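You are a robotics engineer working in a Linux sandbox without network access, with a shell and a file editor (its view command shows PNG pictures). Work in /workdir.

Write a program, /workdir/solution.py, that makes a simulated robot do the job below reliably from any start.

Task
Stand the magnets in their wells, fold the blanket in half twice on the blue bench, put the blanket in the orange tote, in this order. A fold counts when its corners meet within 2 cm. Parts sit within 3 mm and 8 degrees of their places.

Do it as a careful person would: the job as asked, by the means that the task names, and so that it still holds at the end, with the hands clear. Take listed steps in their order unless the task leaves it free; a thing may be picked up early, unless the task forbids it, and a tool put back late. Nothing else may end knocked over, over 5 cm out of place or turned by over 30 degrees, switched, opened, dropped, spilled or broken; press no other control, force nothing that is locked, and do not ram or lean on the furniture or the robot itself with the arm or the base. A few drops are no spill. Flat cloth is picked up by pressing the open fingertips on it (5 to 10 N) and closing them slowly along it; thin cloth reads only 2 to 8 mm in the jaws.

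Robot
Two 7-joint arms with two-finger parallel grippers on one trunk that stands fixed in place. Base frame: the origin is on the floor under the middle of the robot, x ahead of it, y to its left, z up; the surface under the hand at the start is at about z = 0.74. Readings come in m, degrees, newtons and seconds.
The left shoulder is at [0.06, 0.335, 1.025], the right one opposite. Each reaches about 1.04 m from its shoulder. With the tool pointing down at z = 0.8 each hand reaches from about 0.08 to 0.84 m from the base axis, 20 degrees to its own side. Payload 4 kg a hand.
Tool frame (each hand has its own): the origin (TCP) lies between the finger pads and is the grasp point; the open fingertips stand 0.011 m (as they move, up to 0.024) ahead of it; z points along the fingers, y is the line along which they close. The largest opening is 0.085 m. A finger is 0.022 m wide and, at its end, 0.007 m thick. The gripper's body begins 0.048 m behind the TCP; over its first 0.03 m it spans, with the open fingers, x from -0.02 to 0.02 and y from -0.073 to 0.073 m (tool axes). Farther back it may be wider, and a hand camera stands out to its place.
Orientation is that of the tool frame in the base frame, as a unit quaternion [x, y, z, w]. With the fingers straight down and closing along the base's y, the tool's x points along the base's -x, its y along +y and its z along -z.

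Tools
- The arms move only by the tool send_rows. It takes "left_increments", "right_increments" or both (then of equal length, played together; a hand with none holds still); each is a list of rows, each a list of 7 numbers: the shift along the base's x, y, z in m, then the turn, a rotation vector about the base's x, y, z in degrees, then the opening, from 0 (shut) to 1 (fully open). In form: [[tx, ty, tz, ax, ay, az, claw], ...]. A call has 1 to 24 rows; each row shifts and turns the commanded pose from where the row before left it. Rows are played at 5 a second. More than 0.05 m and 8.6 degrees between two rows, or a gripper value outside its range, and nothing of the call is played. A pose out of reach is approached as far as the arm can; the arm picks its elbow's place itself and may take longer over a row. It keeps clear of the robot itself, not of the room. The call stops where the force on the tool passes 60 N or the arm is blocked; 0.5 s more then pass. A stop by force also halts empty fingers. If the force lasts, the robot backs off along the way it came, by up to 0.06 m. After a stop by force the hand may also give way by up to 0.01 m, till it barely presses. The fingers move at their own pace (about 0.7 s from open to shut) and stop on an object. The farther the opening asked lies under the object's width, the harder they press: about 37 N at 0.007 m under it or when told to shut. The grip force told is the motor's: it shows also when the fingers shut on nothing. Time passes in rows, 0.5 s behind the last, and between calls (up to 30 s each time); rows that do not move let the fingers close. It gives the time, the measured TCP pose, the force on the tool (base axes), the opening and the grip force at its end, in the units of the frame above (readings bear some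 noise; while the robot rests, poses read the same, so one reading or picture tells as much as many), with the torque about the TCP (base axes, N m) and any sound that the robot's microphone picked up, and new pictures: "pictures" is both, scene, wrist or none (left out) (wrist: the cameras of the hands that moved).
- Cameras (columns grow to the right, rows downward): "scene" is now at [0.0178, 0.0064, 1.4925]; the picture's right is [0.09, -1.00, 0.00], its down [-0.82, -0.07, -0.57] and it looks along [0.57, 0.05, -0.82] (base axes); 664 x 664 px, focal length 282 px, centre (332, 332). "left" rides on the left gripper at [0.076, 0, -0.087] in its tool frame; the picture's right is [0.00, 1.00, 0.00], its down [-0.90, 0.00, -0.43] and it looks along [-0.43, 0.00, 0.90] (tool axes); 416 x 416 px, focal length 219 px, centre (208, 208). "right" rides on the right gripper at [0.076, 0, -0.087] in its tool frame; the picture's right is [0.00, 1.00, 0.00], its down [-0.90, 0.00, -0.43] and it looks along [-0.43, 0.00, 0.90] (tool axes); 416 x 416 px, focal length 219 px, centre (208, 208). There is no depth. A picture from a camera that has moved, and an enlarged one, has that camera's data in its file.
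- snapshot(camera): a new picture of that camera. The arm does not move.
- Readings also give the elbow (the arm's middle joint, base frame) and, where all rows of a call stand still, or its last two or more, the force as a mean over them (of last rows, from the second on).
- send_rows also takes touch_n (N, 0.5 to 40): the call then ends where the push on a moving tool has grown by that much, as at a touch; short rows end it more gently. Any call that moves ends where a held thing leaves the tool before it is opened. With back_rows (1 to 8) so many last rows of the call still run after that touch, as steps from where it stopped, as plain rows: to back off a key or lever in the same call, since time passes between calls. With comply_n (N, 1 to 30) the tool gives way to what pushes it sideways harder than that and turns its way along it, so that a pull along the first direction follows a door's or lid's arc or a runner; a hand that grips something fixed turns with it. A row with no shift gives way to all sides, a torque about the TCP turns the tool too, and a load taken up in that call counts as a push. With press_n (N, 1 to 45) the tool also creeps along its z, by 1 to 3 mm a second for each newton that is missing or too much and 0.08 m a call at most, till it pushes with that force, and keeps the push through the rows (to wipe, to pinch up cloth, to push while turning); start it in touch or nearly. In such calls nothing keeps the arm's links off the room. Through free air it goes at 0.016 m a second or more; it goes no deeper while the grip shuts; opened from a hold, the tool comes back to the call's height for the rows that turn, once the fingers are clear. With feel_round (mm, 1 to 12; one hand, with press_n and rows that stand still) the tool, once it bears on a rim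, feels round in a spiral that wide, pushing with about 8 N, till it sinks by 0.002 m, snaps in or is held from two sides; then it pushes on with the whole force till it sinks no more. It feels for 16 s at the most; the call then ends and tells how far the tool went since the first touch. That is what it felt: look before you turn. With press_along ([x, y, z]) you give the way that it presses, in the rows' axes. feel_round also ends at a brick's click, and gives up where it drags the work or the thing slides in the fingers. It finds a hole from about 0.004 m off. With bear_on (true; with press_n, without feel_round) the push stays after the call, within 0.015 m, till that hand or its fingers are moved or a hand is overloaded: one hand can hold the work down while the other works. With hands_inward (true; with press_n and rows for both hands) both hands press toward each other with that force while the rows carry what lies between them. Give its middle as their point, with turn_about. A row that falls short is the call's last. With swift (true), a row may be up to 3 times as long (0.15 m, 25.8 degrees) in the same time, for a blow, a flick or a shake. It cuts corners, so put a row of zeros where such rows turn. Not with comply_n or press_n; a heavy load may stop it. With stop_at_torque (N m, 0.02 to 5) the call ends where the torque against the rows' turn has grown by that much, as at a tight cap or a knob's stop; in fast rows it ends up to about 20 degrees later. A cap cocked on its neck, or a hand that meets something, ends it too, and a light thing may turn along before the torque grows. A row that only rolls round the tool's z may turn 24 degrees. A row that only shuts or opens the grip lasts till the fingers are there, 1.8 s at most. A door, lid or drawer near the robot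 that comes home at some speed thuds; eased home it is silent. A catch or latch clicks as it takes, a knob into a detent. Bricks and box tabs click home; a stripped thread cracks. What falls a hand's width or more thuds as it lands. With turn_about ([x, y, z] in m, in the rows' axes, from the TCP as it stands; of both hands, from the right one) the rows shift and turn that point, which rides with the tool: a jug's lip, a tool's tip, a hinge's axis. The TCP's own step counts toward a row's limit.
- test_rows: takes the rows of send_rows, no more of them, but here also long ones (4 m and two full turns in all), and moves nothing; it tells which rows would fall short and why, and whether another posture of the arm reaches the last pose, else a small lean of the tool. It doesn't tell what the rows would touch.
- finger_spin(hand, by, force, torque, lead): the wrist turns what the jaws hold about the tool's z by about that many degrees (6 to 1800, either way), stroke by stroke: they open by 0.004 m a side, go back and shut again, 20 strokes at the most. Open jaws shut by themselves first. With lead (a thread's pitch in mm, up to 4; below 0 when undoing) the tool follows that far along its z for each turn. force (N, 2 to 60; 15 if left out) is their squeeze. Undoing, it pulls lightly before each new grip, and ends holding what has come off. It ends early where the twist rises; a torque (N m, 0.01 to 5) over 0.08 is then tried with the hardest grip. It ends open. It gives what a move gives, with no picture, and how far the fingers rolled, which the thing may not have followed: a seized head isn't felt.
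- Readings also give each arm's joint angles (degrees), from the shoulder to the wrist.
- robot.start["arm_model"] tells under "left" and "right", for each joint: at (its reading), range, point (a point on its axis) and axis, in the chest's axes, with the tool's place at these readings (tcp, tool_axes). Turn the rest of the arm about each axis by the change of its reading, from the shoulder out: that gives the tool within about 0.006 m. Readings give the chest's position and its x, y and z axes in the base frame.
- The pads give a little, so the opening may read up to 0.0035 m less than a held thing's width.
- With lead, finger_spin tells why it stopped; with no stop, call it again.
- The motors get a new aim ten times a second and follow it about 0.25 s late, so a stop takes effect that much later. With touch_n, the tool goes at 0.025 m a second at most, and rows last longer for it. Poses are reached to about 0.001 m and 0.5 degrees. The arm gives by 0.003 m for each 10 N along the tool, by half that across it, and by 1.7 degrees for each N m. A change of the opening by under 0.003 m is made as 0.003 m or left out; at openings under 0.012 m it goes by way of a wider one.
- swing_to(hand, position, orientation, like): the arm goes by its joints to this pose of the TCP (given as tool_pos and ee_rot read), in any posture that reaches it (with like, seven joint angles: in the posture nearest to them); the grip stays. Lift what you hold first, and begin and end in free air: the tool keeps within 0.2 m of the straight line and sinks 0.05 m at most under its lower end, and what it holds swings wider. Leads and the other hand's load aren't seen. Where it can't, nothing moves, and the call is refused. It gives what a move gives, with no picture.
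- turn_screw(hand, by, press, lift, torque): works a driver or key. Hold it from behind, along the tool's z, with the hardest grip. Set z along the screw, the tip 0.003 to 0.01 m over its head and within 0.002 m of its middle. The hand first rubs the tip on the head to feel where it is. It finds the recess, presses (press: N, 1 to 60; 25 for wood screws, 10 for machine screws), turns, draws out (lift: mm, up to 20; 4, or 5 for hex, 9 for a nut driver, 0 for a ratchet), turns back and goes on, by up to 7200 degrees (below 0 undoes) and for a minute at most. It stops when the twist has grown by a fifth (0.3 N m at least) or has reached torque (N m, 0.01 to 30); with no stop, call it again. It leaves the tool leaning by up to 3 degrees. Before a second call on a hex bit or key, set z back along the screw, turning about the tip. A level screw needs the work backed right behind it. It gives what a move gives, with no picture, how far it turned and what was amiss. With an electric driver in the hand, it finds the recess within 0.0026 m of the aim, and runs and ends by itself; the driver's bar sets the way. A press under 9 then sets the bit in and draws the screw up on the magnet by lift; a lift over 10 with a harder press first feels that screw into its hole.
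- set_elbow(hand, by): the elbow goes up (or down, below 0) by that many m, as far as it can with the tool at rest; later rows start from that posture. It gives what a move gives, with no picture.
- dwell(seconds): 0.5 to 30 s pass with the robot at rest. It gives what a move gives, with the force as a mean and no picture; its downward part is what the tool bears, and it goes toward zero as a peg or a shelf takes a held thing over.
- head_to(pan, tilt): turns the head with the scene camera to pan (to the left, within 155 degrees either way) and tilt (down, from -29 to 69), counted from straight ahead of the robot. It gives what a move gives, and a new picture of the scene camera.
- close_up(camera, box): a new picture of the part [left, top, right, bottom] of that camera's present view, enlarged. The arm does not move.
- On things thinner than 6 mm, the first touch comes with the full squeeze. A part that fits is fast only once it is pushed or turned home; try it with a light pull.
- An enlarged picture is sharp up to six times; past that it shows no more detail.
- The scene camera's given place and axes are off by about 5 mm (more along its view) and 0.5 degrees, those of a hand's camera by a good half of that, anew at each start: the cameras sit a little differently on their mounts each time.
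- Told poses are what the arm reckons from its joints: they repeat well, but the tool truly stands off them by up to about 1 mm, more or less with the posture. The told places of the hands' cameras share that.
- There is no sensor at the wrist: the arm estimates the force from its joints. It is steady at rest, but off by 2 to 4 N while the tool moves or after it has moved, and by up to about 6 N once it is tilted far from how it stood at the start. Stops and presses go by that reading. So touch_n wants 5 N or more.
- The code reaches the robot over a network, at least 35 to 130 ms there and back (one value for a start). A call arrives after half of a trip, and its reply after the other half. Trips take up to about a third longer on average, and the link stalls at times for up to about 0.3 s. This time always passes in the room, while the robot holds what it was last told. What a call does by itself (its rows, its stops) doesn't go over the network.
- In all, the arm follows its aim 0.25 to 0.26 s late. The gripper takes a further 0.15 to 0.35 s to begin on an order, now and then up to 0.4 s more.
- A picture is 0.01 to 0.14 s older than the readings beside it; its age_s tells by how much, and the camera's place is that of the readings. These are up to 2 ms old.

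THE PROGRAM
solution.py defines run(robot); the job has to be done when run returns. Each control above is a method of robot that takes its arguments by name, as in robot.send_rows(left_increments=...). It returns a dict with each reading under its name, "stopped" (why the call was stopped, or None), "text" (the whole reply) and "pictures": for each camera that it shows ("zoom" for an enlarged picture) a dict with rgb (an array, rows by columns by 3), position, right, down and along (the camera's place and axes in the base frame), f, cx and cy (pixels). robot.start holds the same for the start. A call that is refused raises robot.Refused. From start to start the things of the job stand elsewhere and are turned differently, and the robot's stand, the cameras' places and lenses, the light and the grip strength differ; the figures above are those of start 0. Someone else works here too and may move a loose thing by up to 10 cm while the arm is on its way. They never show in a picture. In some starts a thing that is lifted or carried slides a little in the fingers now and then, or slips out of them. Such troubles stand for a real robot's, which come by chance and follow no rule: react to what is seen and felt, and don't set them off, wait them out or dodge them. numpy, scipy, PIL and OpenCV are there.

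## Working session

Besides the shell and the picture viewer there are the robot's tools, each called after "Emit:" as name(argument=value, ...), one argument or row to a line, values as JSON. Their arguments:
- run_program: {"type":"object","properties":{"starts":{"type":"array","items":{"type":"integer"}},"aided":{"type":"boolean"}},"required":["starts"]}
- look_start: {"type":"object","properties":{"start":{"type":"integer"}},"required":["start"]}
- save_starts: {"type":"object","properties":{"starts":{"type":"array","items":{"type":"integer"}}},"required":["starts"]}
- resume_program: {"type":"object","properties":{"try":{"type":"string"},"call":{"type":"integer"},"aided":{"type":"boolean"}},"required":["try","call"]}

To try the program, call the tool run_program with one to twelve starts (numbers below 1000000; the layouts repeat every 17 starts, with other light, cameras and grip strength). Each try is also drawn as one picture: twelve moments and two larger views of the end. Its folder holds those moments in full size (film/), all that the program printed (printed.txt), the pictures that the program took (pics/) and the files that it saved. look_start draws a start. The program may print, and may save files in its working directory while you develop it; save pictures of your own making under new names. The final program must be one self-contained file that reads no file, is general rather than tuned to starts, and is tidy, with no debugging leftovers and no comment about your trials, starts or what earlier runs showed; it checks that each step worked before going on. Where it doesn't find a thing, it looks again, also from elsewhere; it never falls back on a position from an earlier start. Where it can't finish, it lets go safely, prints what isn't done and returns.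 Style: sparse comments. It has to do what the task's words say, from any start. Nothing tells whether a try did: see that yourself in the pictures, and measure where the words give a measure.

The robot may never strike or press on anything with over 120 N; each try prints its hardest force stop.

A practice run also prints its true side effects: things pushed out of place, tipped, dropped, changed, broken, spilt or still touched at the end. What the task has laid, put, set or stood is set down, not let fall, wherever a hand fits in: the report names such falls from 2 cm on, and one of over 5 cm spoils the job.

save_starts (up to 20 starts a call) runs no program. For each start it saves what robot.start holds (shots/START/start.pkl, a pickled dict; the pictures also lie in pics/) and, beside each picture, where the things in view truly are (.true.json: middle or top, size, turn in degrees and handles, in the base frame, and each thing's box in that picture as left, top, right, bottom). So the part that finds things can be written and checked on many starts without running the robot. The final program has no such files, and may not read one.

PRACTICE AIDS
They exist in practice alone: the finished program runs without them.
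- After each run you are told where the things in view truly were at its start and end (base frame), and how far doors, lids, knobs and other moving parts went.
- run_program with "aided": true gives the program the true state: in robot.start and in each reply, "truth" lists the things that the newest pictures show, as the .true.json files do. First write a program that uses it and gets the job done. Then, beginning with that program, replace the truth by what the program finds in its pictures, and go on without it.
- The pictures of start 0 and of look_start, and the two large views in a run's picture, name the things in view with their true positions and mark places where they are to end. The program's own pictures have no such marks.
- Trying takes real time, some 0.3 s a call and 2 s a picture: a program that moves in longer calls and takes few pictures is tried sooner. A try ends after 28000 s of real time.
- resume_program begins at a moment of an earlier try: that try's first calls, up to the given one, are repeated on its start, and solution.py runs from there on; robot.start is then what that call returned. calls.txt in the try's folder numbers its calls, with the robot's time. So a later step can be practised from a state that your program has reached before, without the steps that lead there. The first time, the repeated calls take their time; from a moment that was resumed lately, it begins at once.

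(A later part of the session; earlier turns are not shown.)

View /workdir/v/m.png

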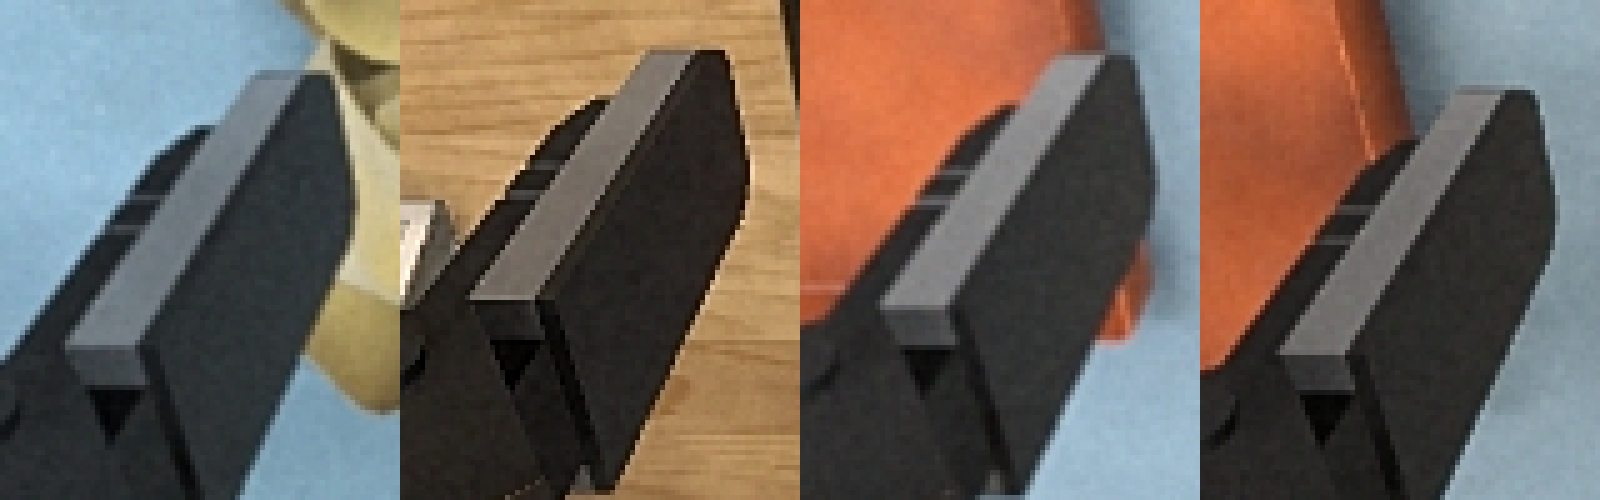

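```bash
cd /workdir; ls; ls dev; wc -l dev/*.py; cat build.sh var.sh; cat dev/core.py
```

```text
__pycache__
build.sh
dev
pics
runs
shots
solution.py
start0
v
var.sh
base0.py
base1.py
bench_truth.py
chk_plan.py
cloth.py
cloth_old.py
cloth_v2.py
core.py
dbg.py
e1.py
e2.py
e3.py
e4.py
e5.py
e6.py
lg.sh
mont.py
off.py
sum.sh
t1.py
t10.py
t11.py
t2.py
t3.py
t4.py
t5.py
t6.py
t7.py
t8.py
t9.py
    47 dev/base0.py
   105 dev/base1.py
    23 dev/bench_truth.py
    27 dev/chk_plan.py
   594 dev/cloth.py
   423 dev/cloth_old.py
   580 dev/cloth_v2.py
   323 dev/core.py
    33 dev/dbg.py
    30 dev/e1.py
    26 dev/e2.py
    56 dev/e3.py
    39 dev/e4.py
    36 dev/e5.py
    44 dev/e6.py
    13 dev/mont.py
     9 dev/off.py
    16 dev/t1.py
    38 dev/t10.py
    43 dev/t11.py
    18 dev/t2.py
    14 dev/t3.py
    46 dev/t4.py
    25 dev/t5.py
    41 dev/t6.py
    57 dev/t7.py
    27 dev/t8.py
    26 dev/t9.py
  2759 total
#!/bin/sh
cat dev/core.py dev/bench_truth.py dev/cloth.py dev/dbg.py ${1:-dev/t1.py} > solution.py && python3 -m py_compile solution.py
#!/bin/sh
sed "s/KKK/$2/" $1 > /tmp/var.py && ./build.sh /tmp/var.py; date
"""Stand the magnets in their wells, fold the blanket twice, and lay it in the tote."""
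import itertools
import math

import cv2
import numpy as np
from scipy import ndimage, optimize
from scipy.spatial.transform import Rotation

HANDS = ('left', 'right')
SIDE = {'left': 1, 'right': -1}
OTHER = {'left': 'right', 'right': 'left'}
UP = np.array([0.0, 0.0, 1.0])

SHOULDER = {h: np.array([0.06, 0.335 * SIDE[h], 1.025]) for h in HANDS}
UPPER_ARM, FOREARM, WRIST_TO_TIP = 0.421, 0.314, 0.333
TIP = 0.024
STROKE = 0.085
TOP = 0.74


class Setback(Exception):
    """A step did not work out."""


# ---------------------------------------------------------------- geometry
# A pose is [x, y, z, heading, tilt, bank]: the place of the shut fingertips, the way the hand's
# camera faces, and how far the fingers point from straight down to that way and to its right.

def norm(v):
    return np.linalg.norm(v, axis=-1)


def unit(v):
    return v / norm(v)[..., None]


def way(degrees):
    a = np.radians(degrees)
    return np.stack([np.cos(a), np.sin(a), np.zeros_like(a)], -1)


def heading(v):
    return np.degrees(np.arctan2(v[..., 1], v[..., 0]))


def wrap(degrees):
    return (degrees + 180) % 360 - 180


def at(p, z):
    q = np.array(p, float)
    q[..., 2] = z
    return q


def pose(p, az, tilt, bank=0):
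    p = np.asarray(p, float)
    return np.stack(np.broadcast_arrays(p[..., 0], p[..., 1], p[..., 2], az, tilt, bank), -1)


def moved(q, by):
    return q + np.concatenate([by, np.zeros_like(by)], -1)


def axes(q):
    t, b = np.radians(q[..., 4:5]), np.radians(q[..., 5:6])
    f, down = way(q[..., 3]), way(q[..., 3] - 90) * np.sin(b) - UP * np.cos(b)
    x, z = f * np.cos(t) - down * np.sin(t), f * np.sin(t) + down * np.cos(t)
    return x, np.cross(z, x), z


def rotation(q):
    return Rotation.from_matrix(np.stack(axes(q), -1))


def outward(hand, p):
    return heading(p[..., :3] - SHOULDER[hand])


def joints(hand, q):
    """Wrist and raised elbow for a pose."""
    wrist = q[..., :3] - WRIST_TO_TIP * axes(q)[2]
    span = norm(wrist - SHOULDER[hand])[..., None]
    along = (wrist - SHOULDER[hand]) / span
    foot = np.clip((UPPER_ARM ** 2 - FOREARM ** 2 + span ** 2) / (2 * span), 0, UPPER_ARM)
    lift = unit(UP - along[..., 2:] * along)
    return wrist, SHOULDER[hand] + foot * along + np.sqrt(UPPER_ARM ** 2 - foot ** 2) * lift


def posture(hand, q):
    """Rough joint angles for a pose, with the elbow up."""
    wrist, elbow = joints(hand, q)
    az = outward(hand, wrist)
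    upper, fore, tool = (math.degrees(math.atan2(v @ way(az), v[2])) % 360
                         for v in (elbow - SHOULDER[hand], wrist - elbow, axes(q)[2]))
    roll = SIDE[hand] * (az - heading(axes(q)[1]) - 90)
    return [float(wrap(a)) for a in (-SIDE[hand] * az, upper, 0, fore - upper, 0, max(wrap(tool - fore), 10), roll)]


def strain(hand, q):
    """0 where the arm is at ease, 1 near the end of a joint's range."""
    wrist, elbow = joints(hand, q)
    span = norm(wrist - SHOULDER[hand])
    bend = np.degrees(np.arccos(np.clip((unit(wrist - elbow) * axes(q)[2]).sum(-1), -1, 1)))
    turn = np.abs(wrap(q[..., 3] - outward(hand, wrist)))
    parts = [(span - 0.63) / 0.09, (span - 0.7) / 0.01, (0.36 - span) / 0.09, (bend - 85) / 27, (turn - 100) / 50]
    return sum(np.maximum(p, 0) ** 2 for p in parts)


def straightness(hand, q):
    """Grows as the wrist nears its straight posture, where it may flip over."""
    wrist, elbow = joints(hand, q)
    out = way(outward(hand, wrist))
    fore, tool = (np.degrees(np.arctan2((v * out).sum(-1), -v[..., 2])) for v in (wrist - elbow, axes(q)[2]))
    return (np.maximum(20 - (fore - tool), 0) / 50) ** 2


def choices(hand, p, az=None, tilt=25, tilts=(0, 40), swing=0, roll=0):
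    """Poses at each point p round the wished heading and tilt, and their costs."""
    p = np.asarray(p, float)
    az = outward(hand, p) if az is None else np.broadcast_to(az, p.shape[:-1])
    grid = np.meshgrid(np.arange(-swing, swing + 1, 15), np.arange(tilts[0], tilts[1] + 1, 10 if roll else 5),
                       np.arange(-roll, roll + 1, 15))
    turns, leans, rolls = (a.ravel() for a in grid)
    q = pose(p[..., None, :], az[..., None] + turns, leans, rolls)
    return q, strain(hand, q) + straightness(hand, q) + (turns / 150) ** 2 + ((leans - tilt) / 80) ** 2 + (rolls / 45) ** 2


def pick(poses, index):
    return np.take_along_axis(poses, index[..., None, None], -2)[..., 0, :]


def easiest(hand, p, *wishes, **freedom):
    """The least strained of the choices, and its cost."""
    q, cost = choices(hand, p, *wishes, **freedom)
    return pick(q, cost.argmin(-1)), cost.min(-1)


HAND_BALLS = np.array([  # tool x, tool y, distance behind the tips, radius
    [0, 0, 0.02, 0.022], [0, 0.04, 0.075, 0.03], [0, -0.04, 0.075, 0.03], [0, 0, 0.13, 0.045],
    [0.076, 0, 0.125, 0.03], [-0.076, 0, 0.125, 0.03], [0.06, 0, 0.175, 0.045],
    [0, 0, 0.2, 0.045], [0, 0, 0.27, 0.045], [0, 0, 0.333, 0.055]])
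RADII = np.r_[HAND_BALLS[:, 3], np.full(7, 0.055)]


def balls(hand, q):
    x, y, z = (a[..., None, :] for a in axes(q))
    wrist, elbow = (a[..., None, :] for a in joints(hand, q))
    s = np.array([0.25, 0.5, 0.75, 1.0])[:, None]
    b = HAND_BALLS
    return np.concatenate([q[..., None, :3] + b[:, :1] * x + b[:, 1:2] * y - b[:, 2:3] * z,
                           wrist + s * (elbow - wrist), elbow + s[:3] * (SHOULDER[hand] - elbow)], -2)


def clearance(poses):
    """Free space between the two arms."""
    a, b = (balls(h, poses[h]) for h in HANDS)
    squares = (a * a).sum(-1)[..., :, None] + (b * b).sum(-1)[..., None, :] - 2 * a @ b.swapaxes(-1, -2)
    return (np.sqrt(abs(squares)) - (RADII[:, None] + RADII)).min((-1, -2))


# ---------------------------------------------------------------- pictures

class View:
    def __init__(self, picture):
        self.rgb = np.asarray(picture['rgb'])
        self.place = np.asarray(picture['position'], float)
        self.axes = np.array([picture['right'], picture['down'], picture['along']], float)
        self.f = picture['f']
        self.centre = np.array([picture['cx'], picture['cy']]) - 0.5
        soft = cv2.GaussianBlur(self.rgb.astype(np.float32), (0, 0), 0.8) + 2
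        self.r, self.g, self.b = np.moveaxis(soft, -1, 0)

    def pixel(self, points):
        d = (points - self.place) @ self.axes.T
        return self.centre + self.f * d[..., :2] / np.maximum(d[..., 2:], 1e-3)

    def shows(self, points, border=6):
        px = self.pixel(points)
        return ((px > border) & (px < self.rgb.shape[0] - border)).all(-1)

    def ray(self, pixels):
        d = (np.asarray(pixels, float) - self.centre) / self.f
        return d @ self.axes[:2] + self.axes[2]

    def ground(self, pixels, z=TOP):
        ray = self.ray(pixels)
        return self.place + ray * (z - self.place[2]) / ray[..., 2:]

    def sample(self, image, points, outside=0.0):
        px = self.pixel(points)
        return ndimage.map_coordinates(image.astype(np.float32), [px[..., 1], px[..., 0]], order=1, cval=outside)

    def yellow(self):
        return (self.b < 0.8 * self.g) & (self.g > 0.68 * self.r) & (self.g < 0.99 * self.r) & (self.r > 35)

    def blue(self):
        return (self.b > 1.12 * self.r) & (self.g > 1.05 * self.r) & (self.g > 0.8 * self.b) & (self.g > 55)

    def orange(self):
        return (self.g < 0.66 * self.r) & (self.b < 0.9 * self.g) & (self.r > 60)


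# ---------------------------------------------------------------- motion

class Arms:
    def __init__(self, robot):
        self.robot = robot
        self.now = robot.start
        self.claw = {h: 1.0 for h in HANDS}

    def call(self, name, **arguments):
        try:
            reply = getattr(self.robot, name)(**arguments)
        except self.robot.Refused as refusal:
            raise Setback(f'{name} was refused: {refusal}') from refusal
        if 'left_tool_pos' in reply:
            self.now = reply
        return reply

    def look(self, camera):
        return View(self.call('snapshot', camera=camera)['pictures'][camera])

    def zoom(self, camera, view, point, half):
        """An enlarged picture of the part of a view that lies round a point."""
        size = view.rgb.shape[0]
        half = int(min(half, size // 2))
        x, y = np.clip(view.pixel(point), half, size - half).astype(int).tolist()
        reply = self.call('close_up', camera=camera, box=[x - half, y - half, x + half, y + half])
        return View(reply['pictures']['zoom'])

    def gap(self, hand):
        return self.now[hand + '_finger_gap']

    def holds(self, hand):
        return self.claw[hand] == 0 and self.gap(hand) > 0.001

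    def turned(self, hand):
        return Rotation.from_quat(self.now[hand + '_ee_rot'])

    def tip(self, hand):
        return np.array(self.now[hand + '_tool_pos']) + self.turned(hand).apply([0, 0, TIP])

    def pose(self, hand):
        x, y, z = self.turned(hand).as_matrix().T
        az = heading(y) + 90
        tilt = math.degrees(math.atan2(z @ way(az), x @ way(az)))
        return pose(self.tip(hand), wrap(az), tilt, math.degrees(math.asin(y[2])))

    def play(self, rows, pictures='none', **options):
        count = len(next(iter(rows.values())))
        for i in range(0, count, 24):
            part = {h + '_increments': np.asarray(r[i:i + 24], float).tolist() for h, r in rows.items()}
            reply = self.call('send_rows', pictures=pictures if i + 24 >= count else 'none', **part, **options)
            if reply['stopped']:
                break
        return reply

    def route(self, ways, step=0.045, ease=False):
        """Poses of both hands, row by row, along the given waypoints."""
        knots = {}
        for h, points in ways.items():
            k = np.array([self.pose(h), *points])
            out = outward(h, k)
            k[:, 3] = out + wrap(k[:, 3] - out)
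            knots[h] = k
        legs = [np.diff(k, axis=0) for k in knots.values()]
        length = np.max([np.maximum(norm(d[:, :3]) / step, norm(d[:, 3:]) / 7.5) for d in legs], 0)
        marks = np.r_[0, np.cumsum(length + 1e-6)]
        pace = np.ones(math.ceil(marks[-1]))
        if ease and len(pace) > 1:
            pace = np.r_[0.25, 0.6, pace[1:], 0.6, 0.25]
        times = np.r_[0, np.cumsum(pace)] / pace.sum() * marks[-1]
        return {h: np.stack([np.interp(times, marks, k[:, i]) for i in range(6)], 1) for h, k in knots.items()}

    def room(self, track):
        """Free space between the arms at each row of a route."""
        return clearance({h: track.get(h, self.pose(h)) for h in HANDS})

    def glide(self, ways, step=0.045, rest=0, ease=True, pictures='none', **options):
        """Moves the hands together through their waypoints, and checks that they got there."""
        track = self.route(ways, step, ease)
        room = self.room(track)
        if room[1:].min() < min(0.0, room[0] - 0.003):
            raise Setback('the arms would meet')
        rows = {}
        for h, q in track.items():
            turn = Rotation.concatenate([self.turned(h), rotation(q[1:])])
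            place = q[:, :3] - turn.apply([0, 0, TIP])
            steps = np.c_[np.diff(place, axis=0), (turn[1:] * turn[:-1].inv()).as_rotvec(degrees=True)]
            steps[:, 3:] /= np.maximum(norm(steps[:, 3:]) / 8.5, 1)[:, None]
            steps = np.r_[steps, np.zeros((rest, 6))]
            rows[h] = np.c_[steps, np.full(len(steps), self.claw[h])]
        reply = self.play(rows, pictures, **options)
        if not options and any(norm(self.tip(h) - q[-1, :3]) > 0.02 for h, q in track.items()):
            raise Setback('a hand did not get to its place')
        return reply

    def go(self, hand, *points, **options):
        return self.glide({hand: points}, **options)

    def view_from(self, hand, *points, rest=0):
        reply = self.go(hand, *points, rest=rest, pictures='wrist')
        return View(reply['pictures'][hand]) if hand in reply['pictures'] else self.look(hand)

    def swing(self, hand, q):
        """Goes by the joints, to a posture with the elbow up and the wrist mid-range."""
        turn = rotation(q)
        self.call('swing_to', hand=hand, position=(q[:3] - turn.apply([0, 0, TIP])).tolist(),
                  orientation=turn.as_quat().tolist(), like=posture(hand, q))
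        if norm(self.tip(hand) - q[:3]) > 0.02:
            raise Setback('a hand did not get to its place')

    def at_ease(self, hand):
        angles = self.now[hand + '_joint angles']
        sag = norm(self.now[hand + '_elbow'] - joints(hand, self.pose(hand))[1])
        return sag < 0.12 and angles[5] > 0 and max(abs(angles[2]), abs(angles[4])) < 80

    def grip(self, hands, opening):
        for h in hands:
            self.claw[h] = min(opening / STROKE, 1.0)
        self.play({h: [[0] * 6 + [self.claw[h]]] for h in hands})
```

```bash
cd /workdir; cat dev/bench_truth.py; cat dev/dbg.py; cat dev/t1.py; cat dev/off.py; cat dev/lg.sh dev/sum.sh
```

```text
class Bench:
    def __init__(self, tote):
        self.ahead = way(tote['yaw'] + 90.0); self.left = np.cross(UP, self.ahead); self.origin = at(tote['centre'], TOP)
        self.middle = self.origin + 0.42 * self.left
        u, v = np.meshgrid(np.arange(-0.2, 0.42, 0.015), np.arange(0.13, 0.7, 0.015))
        self.spots = self.origin + u.reshape(-1, 1) * self.ahead + v.reshape(-1, 1) * self.left

    def room(self, p):
        u, v = (p[..., :3] - self.origin) @ self.ahead, (p[..., :3] - self.origin) @ self.left
        return np.minimum.reduce([u + 0.21, 0.42 - u, v - 0.118, 0.71 - v])

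    def headroom(self, centres, radii):
        v = (centres - self.origin) @ self.left
        u = (centres - self.origin) @ self.ahead
        inside = np.maximum(abs(v) - 0.112, abs(u - 0.0275) - 0.145) + 0.7 * radii < 0
        floor = TOP + np.where(v - 0.7 * radii < 0.118, np.where(inside, 0.008, 0.036), 0) + np.where(v + radii > 0.71, 0.13, 0)
        return (centres[..., 2] - radii - floor).min(-1)

    def edge(self, margin):
        v = np.arange(0.118 + margin, 0.71 - margin, 0.01)[:, None]
        return Frame(self.origin - 0.21 * self.ahead + v * self.left, np.full(len(v), heading(self.ahead)))


import time as _time, traceback as _tb, builtins as _bi, json as _json
np.set_printoptions(precision=3, suppress=True, linewidth=220)
_LOG = open('log.txt', 'w', buffering=1)
def print(*a):
    _LOG.write('## ' + ' '.join(map(str, a)) + '\n')

class Spy:
    def __init__(s, robot):
        s.r = robot; s.start = robot.start; s.Refused = robot.Refused; s.n = 0; s.truth = {}; s.note(robot.start); s.t0 = _time.time(); s.last = None
    def note(s, r):
        for t in r.get('truth') or []: s.truth[t['name']] = t
    def corners(s): return np.array(s.truth['blanket']['own_corners'])
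    def __getattr__(s, name):
        def f(**k):
            r = getattr(s.r, name)(**k); s.n += 1; s.note(r)
            who = '<'.join(x.name for x in _tb.extract_stack()[::-1] if x.name not in ('f', 'call', 'play', 'glide', 'go', '<module>', 'run', '<listcomp>', '<dictcomp>'))
            who = '<'.join(who.split('<')[:3])
            line = f'[{s.n}] {name} {who} t={r.get("time")} real={_time.time()-s.t0:.0f} {"+".join(r.get("pictures") or {})}'
            if 'time' in r:
                for h in HANDS:
                    if h + '_increments' in k or k.get('hand') == h:
                        tip = np.array(r[h + '_tool_pos']) + Rotation.from_quat(r[h + '_ee_rot']).apply([0, 0, TIP])
                        line += f' | {h[0]} {tip} F{r[h+"_ft_force"]} gap {r[h+"_finger_gap"]} g{r[h+"_grasp_force"]} q{np.round(r[h+"_joint angles"]).astype(int)}'
            _LOG.write(line + '\n')
            for l in r['text'].split('\n'):
                if not l.startswith(('left_', 'right_', 'time', 'chest', 'head pan', 'left joints', 'right joints', 'taken', 'stops so far')): _LOG.write('     > ' + l[:200] + '\n')
            if 'blanket' in s.truth and s.truth['blanket']['own_corners'] != s.last:
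                s.last = s.truth['blanket']['own_corners']
                _LOG.write(f'     c {s.last} open {s.truth["blanket"]["lies_open"]} top {s.truth["blanket"]["top_z"]}\n')
            return r
        return f

def run(robot):
    robot = Spy(robot)
    try:
        arms = Arms(robot)
        bench = Bench(robot.truth['tote'])
        t=_time.time()
        b = Blanket(arms, bench)
        print('plan', _time.time()-t, b.axis, b.take_heading, b.flaps.origin, b.flaps.az, b.keeper, b.crease.origin, b.crease.az)
        for h in HANDS: arms.swing(h, b.rest_pose(h))
        b.hold_short_edge()
        arms.look('scene')
        b.lay_out()
    except Exception:
        print(_tb.format_exc())
        arms.look('scene')
import sys, json, time, pickle
exec(open('/workdir/dev/core.py').read())
from PIL import Image
np.set_printoptions(precision=4,suppress=True,linewidth=200,legacy='1.25')
def start(s): return pickle.load(open(f'/workdir/shots/{s}/start.pkl','rb'))
def truth(s,cam='scene'):
    d=json.load(open(f'/workdir/shots/{s}/pics/000_{cam}.true.json')); return d if isinstance(d,list) else d['things']
def load(png):
    d=json.load(open(png[:-4]+'.json')); d['rgb']=np.array(Image.open(png).convert('RGB')); return d
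#!/bin/sh
sed -e 's/send_rows //; s/<_run_code//; s/<_run_module_as_main//; s/real=[0-9]*//; s/ q\[[^]]*\]//g; s/np.float64//g; s/array//g; s/F\[[^]]*\] //g' runs/$1*/log.txt | cut -c1-${2:-170}
#!/bin/sh
# usage: sum.sh run-prefix
for d in runs/$1_start*; do echo "== $d"; grep -E '^## |Setback|Error|out of reach' $d/log.txt | grep -v -E '^## (Trace|plan)|raise ' | cut -c1-${2:-200}; done
```

```bash
cd /workdir; sed -n 1,310p dev/cloth.py
```

```text
# ---------------------------------------------------------------- the blanket

SHORT, LONG = 0.35, 0.47
DIAGONAL = math.hypot(SHORT, LONG)
HANG_Z, CATCH_Z, CATCH_TILT = 1.52, 0.985, 95
JAWS, INSET = 0.058, 0.024
GATHER, HEM, BITE = 0.03, 0.016, 0.04


class Frame:
    """A place and a way on the bench top; several at once if they are arrays."""

    def __init__(self, origin, az):
        self.origin, self.az = origin, np.asarray(az, float)
        self.ahead, self.left = way(az), way(az + 90)

    def __call__(self, ahead, left=0.0, up=0.0):
        return self.origin + ahead * self.ahead + left * self.left + up * UP

    def shifted(self, ahead, up=0.0):
        return Frame(self(ahead, 0, up), self.az)

    def __getitem__(self, index):
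        return Frame(self.origin[index], self.az[index])


def trail(hang, over_edge=False):
    """Stations (ahead of where the hem ends, up) that draw hanging cloth out flat."""
    if over_edge:
        return [(-0.07, hang + 0.04), (-0.07, 0.04), (-0.01, 0.03), (hang, 0.015)]
    return [(-0.07, hang + 0.025), (0.07, hang - 0.055), (hang - 0.035, 0.04), (hang, 0.012)]


def line(left, right):
    return Frame((left + right) / 2, heading(left - right) - 90)


def crease(corners, trust):
    """The line that best mirrors each side's two corners onto each other, and the width across."""
    left, right = (corners[h].mean(0) for h in HANDS)
    f = line(left, right)

    def misfit(x):
        g = Frame(f(x[0]), f.az + x[1])
        return [trust[h] * e for h, (a, b) in corners.items() for e in ((a + b - 2 * g.origin) @ g.ahead, (a - b) @ g.left)]

    shift, turn = optimize.least_squares(misfit, [0, 0], x_scale=[0.001, 0.2], gtol=1e-14).x
    return Frame(f(shift), f.az + turn), norm(left - right)


class Outline:
    """The blanket as one picture shows it, laid onto the bench top."""
    CELL = 0.0015

    def __init__(self, view, bench, centre, radius=0.45, z=TOP + 0.002):
        ticks = np.arange(-radius, radius, self.CELL)
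        cells = at(centre, z) + np.stack([*np.meshgrid(ticks, ticks), np.zeros((len(ticks),) * 2)], -1)
        warm = (view.r - view.b) / (view.r + view.b)
        mask = (view.sample(warm, cells, -1) > 0.06) & (view.sample(view.g / view.r, cells) > 0.68)
        mask &= (view.sample(view.r, cells) > 35) & (bench.room(cells) > -0.03)
        mask = cv2.morphologyEx(mask.astype(np.uint8), cv2.MORPH_OPEN, np.ones((3, 3), np.uint8))
        rings = cv2.findContours(mask, cv2.RETR_EXTERNAL, cv2.CHAIN_APPROX_NONE)[0]
        ring = max(rings, key=cv2.contourArea, default=None)
        if ring is None or cv2.contourArea(ring) * self.CELL ** 2 < 0.001:
            raise Setback('the blanket is not in view')
        self.mask = cv2.drawContours(np.zeros_like(mask), [ring], -1, 1, -1) > 0
        self.inside = cells[self.mask]
        self.rim = cells[ring[:, 0, 1], ring[:, 0, 0]]
        self.view = view
        self.area = self.mask.sum() * self.CELL ** 2
        self.centre = self.inside.mean(0)

    def lobe(self, point, radius=0.04):
        """The share of a disc round a rim point that is cloth, and the way into the cloth."""
        near = self.inside[norm(self.inside - point) < radius]
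        return len(near) * self.CELL ** 2 / (math.pi * radius ** 2), unit(near.mean(0) - point)

    def corner(self, toward):
        """The corner that stands out most that way, the way into it, and whether it lies flat and square."""
        index = (self.rim @ toward).argmax()
        tip = self.rim[index]
        ring = np.roll(self.rim, -index, 0)
        lines = []
        for side in (ring[4:36], ring[-4:-36:-1]):
            mean = side.mean(0)
            along = np.linalg.svd(side - mean)[2][0]
            lines.append((mean, along * np.sign(along @ (mean - tip))))
        (p, a), (q, b) = lines
        if abs(a @ b) < 0.35 and self.view.shows(tip):
            meet = p + a * np.linalg.lstsq(np.c_[a, -b], q - p, rcond=None)[0][0]
            if norm(meet - tip) < 0.008:
                return meet, unit(a + b), True
        return tip, self.lobe(tip)[1], False


class Blanket:
    def __init__(self, arms, bench):
        self.arms, self.bench = arms, bench
        self.plan_hanging()
        self.plan_flaps()
        self.plan_stage()

    # Where to work

    def frames(self, footprint, az=None, swing=45, count=500):
        """Frames in which the points (ahead, left, margin) lie on free bench."""
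        spots = self.bench.spots
        turns = (heading(self.bench.ahead) if az is None else az) + np.arange(-swing, swing + 1, 7.5)
        every = Frame(np.repeat(spots, len(turns), 0), np.tile(turns, len(spots)))
        lack = np.max([margin - self.bench.room(every(a, s)) for a, s, margin in footprint], 0)
        fitting = np.flatnonzero(lack <= max(np.sort(lack)[10], 0))
        near = norm(every.origin[fitting, :2]) < norm(every.origin[fitting, :2]).min() + 0.2
        fitting = np.random.default_rng(0).permutation(fitting[near])
        return every[fitting[:count]]

    def plan_hanging(self):
        """A place over the free bench where either hand can hold the blanket up for the other."""
        spots = self.bench.spots[self.bench.room(self.bench.spots) > 0.13][::3]
        total = 2 * np.maximum(0.2 - self.bench.room(spots), 0)
        holds, takes = {}, {}
        turns = heading(self.bench.ahead) + np.arange(-67.5, 68, 7.5)
        for h in HANDS:
            holds[h], cost = easiest(h, at(spots, HANG_Z), tilt=70, tilts=(50, 120), swing=60)
            q = pose(at(spots, CATCH_Z)[:, None], turns, CATCH_TILT)
            _, y, z = axes(q)
            effort = np.max([strain(h, moved(q, d)) for d in (0.05 * z, -0.17 * z + 0.06 * y, -0.17 * z - 0.06 * y)], 0)
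            effort += (wrap(turns - outward(h, spots)[:, None] + SIDE[h] * 20) / 150) ** 2
            takes[h] = turns[effort.argmin(1)]
            total += cost + effort.min(1)
        best = total.argmin()
        self.axis = spots[best]
        self.hold_pose = {h: holds[h][best] for h in HANDS}
        self.take_heading = {h: takes[h][best] for h in HANDS}

    def plan_flaps(self):
        """Where to lay the blanket when it hangs from its diagonal, and which hand then keeps its corner."""
        f = self.frames([(a, s * w, m) for s in (1, -1) for a, w, m in ((0, 0.27, 0.02), (0.24, 0.12, 0.06))])
        cost = sum(easiest(h, f(a, SIDE[h] * 0.27, up), tilts=tilts)[1] for h in HANDS
                   for a, up, tilts in ((0.3, 0.25, (20, 70)), (0, 0.06, (0, 40))))
        picking = np.array([easiest(OTHER[h], f(0.22, SIDE[h] * 0.08))[1] for h in HANDS])
        best = (cost + 2 * picking.min(0)).argmin()
        self.flaps, self.keeper = f[best], HANDS[picking[:, best].argmin()]

    def plan_stage(self):
        """Where to lay the blanket out for the first time, with its free hem toward the robot."""
        f = self.frames([(a, s * (SHORT / 2 + 0.02), 0.015) for s in (1, -1) for a in (0, LONG - 0.04)])
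        stations = ((-0.06, 0.47, (0, 90), 30), (LONG - 0.04, 0.03, (0, 50), 30), (0, 0, (10, 40), 0))
        cost = sum(easiest(h, f(a, SIDE[h] * 0.135, up), f.az, tilts=tilts, swing=swing)[1] for h in HANDS
                   for a, up, tilts, swing in stations)
        self.stage = f[cost.argmin()]
        print('stage', cost.min())

    def hazard(self, poses):
        """A cost for hands that come near each other or the things on the bench."""
        low = sum(np.maximum(0.01 - self.bench.headroom(balls(h, poses[h])[..., 1:9, :], RADII[1:9]), 0) for h in HANDS)
        return (np.maximum(0.06 - clearance(poses), 0) / 0.04) ** 2 + (low / 0.01) ** 2

    def pair(self, options):
        """The best of both hands' choices taken together, and its cost."""
        (a, left), (b, right) = (options[h] for h in HANDS)
        cost = left[..., :, None] + right[..., None, :] + self.hazard({'left': a[..., :, None, :], 'right': b[..., None, :, :]})
        cost = cost.reshape(left.shape[:-1] + (-1,))
        i, j = np.divmod(cost.argmin(-1), right.shape[-1])
        return {'left': pick(a, i), 'right': pick(b, j)}, cost.min(-1)

    def astride(self, f, width):
        """The best poses for pinching the two ends of a crease, and their cost."""
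        turns, leans = np.repeat([-90, 90], 7), np.tile(np.arange(-20, 41, 10), 2)
        q = {h: pose(f(0, SIDE[h] * (width / 2 - INSET))[..., None, :], f.az[..., None] + turns, leans) for h in HANDS}
        return self.pair({h: (q[h], strain(h, q[h]) + ((leans - 10) / 80) ** 2) for h in HANDS})

    def track(self, start, grips, f, sign, length, over_edge):
        """Both hands' choices on the way that lifts the held line and lays the piece down in the frames f."""
        width = norm(grips['left'][:3] - grips['right'][:3])
        by_hem = length > 0.6 * LONG
        hang = length - (HEM if by_hem else GATHER)
        stations = [f.shifted(sign * (a - length / 2), up) for a, up in trail(hang, over_edge)]
        top = stations[0].origin[..., 2].max() - TOP + 0.02
        lift = [Frame(at(start.origin + s * (stations[0].origin - start.origin), TOP + r * top),
                      start.az + s * (f.az - start.az)) for s, r in ((0.1, 0.5), (0.3, 1), (0.65, 1))]
        for g in lift + stations:
            up = g.origin[..., 2].max() - TOP
            leeway = 15 * int(up / 0.028)
            freedom = {'swing': min(leeway, 45), 'roll': min(leeway, 30)} if by_hem else {'roll': min(leeway + 45, 60)}
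            yield {h: choices(h, g(0, SIDE[h] * width / 2), q[3] + g.az - start.az, q[4] + 60 * up * by_hem,
                              (-20, 40 + 100 * up), **freedom) for h, q in grips.items()}

    def effort(self, track):
        """A quick estimate of a track's cost."""
        return sum(sum(c.min(-1) for _, c in options.values())
                   + np.minimum(self.hazard({h: pick(q, c.argmin(-1)) for h, (q, c) in options.items()}), 1)
                   for options in track)

    def plan_laying(self, start, grips, length, width, outlook):
        """Where to lay the hanging piece down, which way to draw it, and whether over the bench's edge."""
        f = self.frames([(a * length / 2, s * width / 2, 0.02) for s in (1, -1) for a in (1, -1)], start.az, 60,
                        400 if length > 0.6 * LONG else 120)
        ways = [(f, -1, False)]
        if length < 0.6 * LONG:
            edge = self.bench.edge(width / 2 + 0.02).shifted(0.03 + length / 2)
            ways += [(f, 1, False), (Frame(edge.origin, start.az + wrap(edge.az - start.az)), 1, True)]
        plans = []
        for f, sign, over_edge in ways:
            cost = outlook(f) + norm(f.origin - start.origin) + abs(f.az - start.az) / 300 - 4 * over_edge
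            cost = cost + self.effort(self.track(start, grips, f, sign, length, over_edge))
            plans.append((cost.min(), f[cost.argmin()], sign, over_edge))
        print('laying', [(round(c, 1), f.origin[:2], float(f.az), s, e) for c, f, s, e in plans])
        return min(plans, key=lambda plan: plan[0])[1:]

    def across(self, f):
        """The cost of pinching the second crease, with the left hand at one end or the other."""
        return np.array([self.astride(Frame(f.origin, f.az + turn), LONG / 2)[1] for turn in (90, -90)])

    # Single moves

    def rest_pose(self, hand):
        p = SHOULDER[hand] + 0.5 * way(outward(hand, self.bench.middle) + SIDE[hand] * 40)
        return pose(at(p, 1.06), outward(hand, p), 25)

    def check_hold(self, *hands):
        if not all(self.arms.holds(h) for h in hands or HANDS):
            raise Setback('the blanket slipped out')

    def eye(self, hand, centre, height, az=None):
        """A pose from which the hand's camera looks down on a point."""
        az = outward(hand, centre) if az is None else az
        return easiest(hand, at(centre, TOP + height) - 0.03 * way(az), az, tilts=(0, 70))[0]

    def survey(self, hand, centre, height=0.33, radius=0.45):
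        """The outline from above."""
        self.arms.claw[hand] = 1.0
        here = self.arms.pose(hand)
        view = self.arms.view_from(hand, moved(here, max(0.88 - here[2], 0) * UP), self.eye(hand, centre, height))
        return Outline(view, self.bench, centre, radius)

    def pinch(self, poses, opening=JAWS, outer=None):
        """Presses the open fingertips on the cloth and shuts them along it, to end in the given poses.

        Where a way out of the cloth is given, only the finger on that side travels."""
        arms = self.arms
        travel = {h: opening / 2 * outer[h] if outer else np.zeros(3) for h in poses}
        for h in poses:
            arms.claw[h] = opening / STROKE
        low = 0.01 - 0.012 * (opening / STROKE) ** 2
        arms.glide({h: [moved(q, travel[h] + up * UP) for up in (0.05, low)] for h, q in poses.items()})
        widths = np.r_[np.full(3, opening), np.linspace(opening, 0.014, round(opening / 0.007)), 0, 0]
        creep = np.diff(np.r_[opening, np.maximum(widths, 0.004)]) / opening
        arms.play({h: np.c_[creep[:, None] * travel[h], np.zeros((len(widths), 3)), widths / STROKE] for h in poses},
                  press_n=8, press_along=[0, 0, -1])
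        for h in poses:
            arms.claw[h] = 0
        arms.play({h: [[0, 0, 0.012, 0, 0, 0, 0]] * 2 + [[0] * 7] for h in poses})
        return all(arms.holds(h) for h in poses)

    def carry(self, frame, width, stations, facing=None, **options):
        """Moves both hands side by side through stations (ahead, up, tilt) of a frame."""
        ways = {h: [easiest(h, frame(a, SIDE[h] * width / 2, up), facing, tilt, (0, 45 + min(200 * up, 55)),
                            0 if facing is None else 30)[0] for a, up, tilt in stations] for h in HANDS}
        reply = self.arms.glide(ways, **options)
        self.check_hold()
        return reply

    def span(self):
        return norm(self.arms.tip('left') - self.arms.tip('right'))

    def stretch(self, most):
        """Draws the hands apart until the cloth is taut; gives the span."""
        arms = self.arms
        line = arms.tip('left') - arms.tip('right')
        more = max(most - norm(line), 0.004) / 2 * unit(line)
        arms.glide({h: [moved(arms.pose(h), SIDE[h] * more)] for h in HANDS}, step=0.01, ease=False, touch_n=7)
        self.check_hold()
        return self.span()

    # From the heap to a short edge

    def take_any(self):
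        """Pinches the heap at its most pointed end."""
        centre = self.bench.middle
        hand = min(HANDS, key=lambda h: easiest(h, centre)[1])
        for attempt in range(4):
            outline = self.survey(hand, centre)
            centre = outline.centre
            rim = outline.rim[::8]
            lobes = [outline.lobe(p) for p in rim]
            inward = np.array([d for _, d in lobes])
            q, cost = easiest(hand, at(rim + (0.03 + 0.012 * attempt) * inward, TOP), swing=30)
            cost = cost + 3 * np.array([s for s, _ in lobes]) - 2 * norm(rim - centre) + (self.bench.room(q) < 0.04)
            if self.pinch({hand: q[cost.argmin()]}, JAWS + 0.008 * attempt):
                return hand
        raise Setback('could not pick up the blanket')

    def hoist(self, hand):
        arms = self.arms
        q = arms.pose(hand)
        arms.go(hand, moved(q, max(0.95 - q[2], 0) * UP), self.hold_pose[hand])
        self.check_hold(hand)

    def hanging_mask(self, view):
        labels, _ = ndimage.label(view.yellow())
        x = view.pixel(at(self.axis, view.place[2] + 0.1))[0]
        strip = labels[:6, max(int(x) - 110, 0):int(x) + 110]
        counts = np.bincount(strip.ravel(), minlength=2)[1:]
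        return ndimage.binary_dilation(np.isin(labels, 1 + np.flatnonzero(counts > 12)))

    def level_with_eye(self, taker):
        """Lowers the blanket until its end is level with the free hand's camera."""
        arms, holder = self.arms, OTHER[taker]
```

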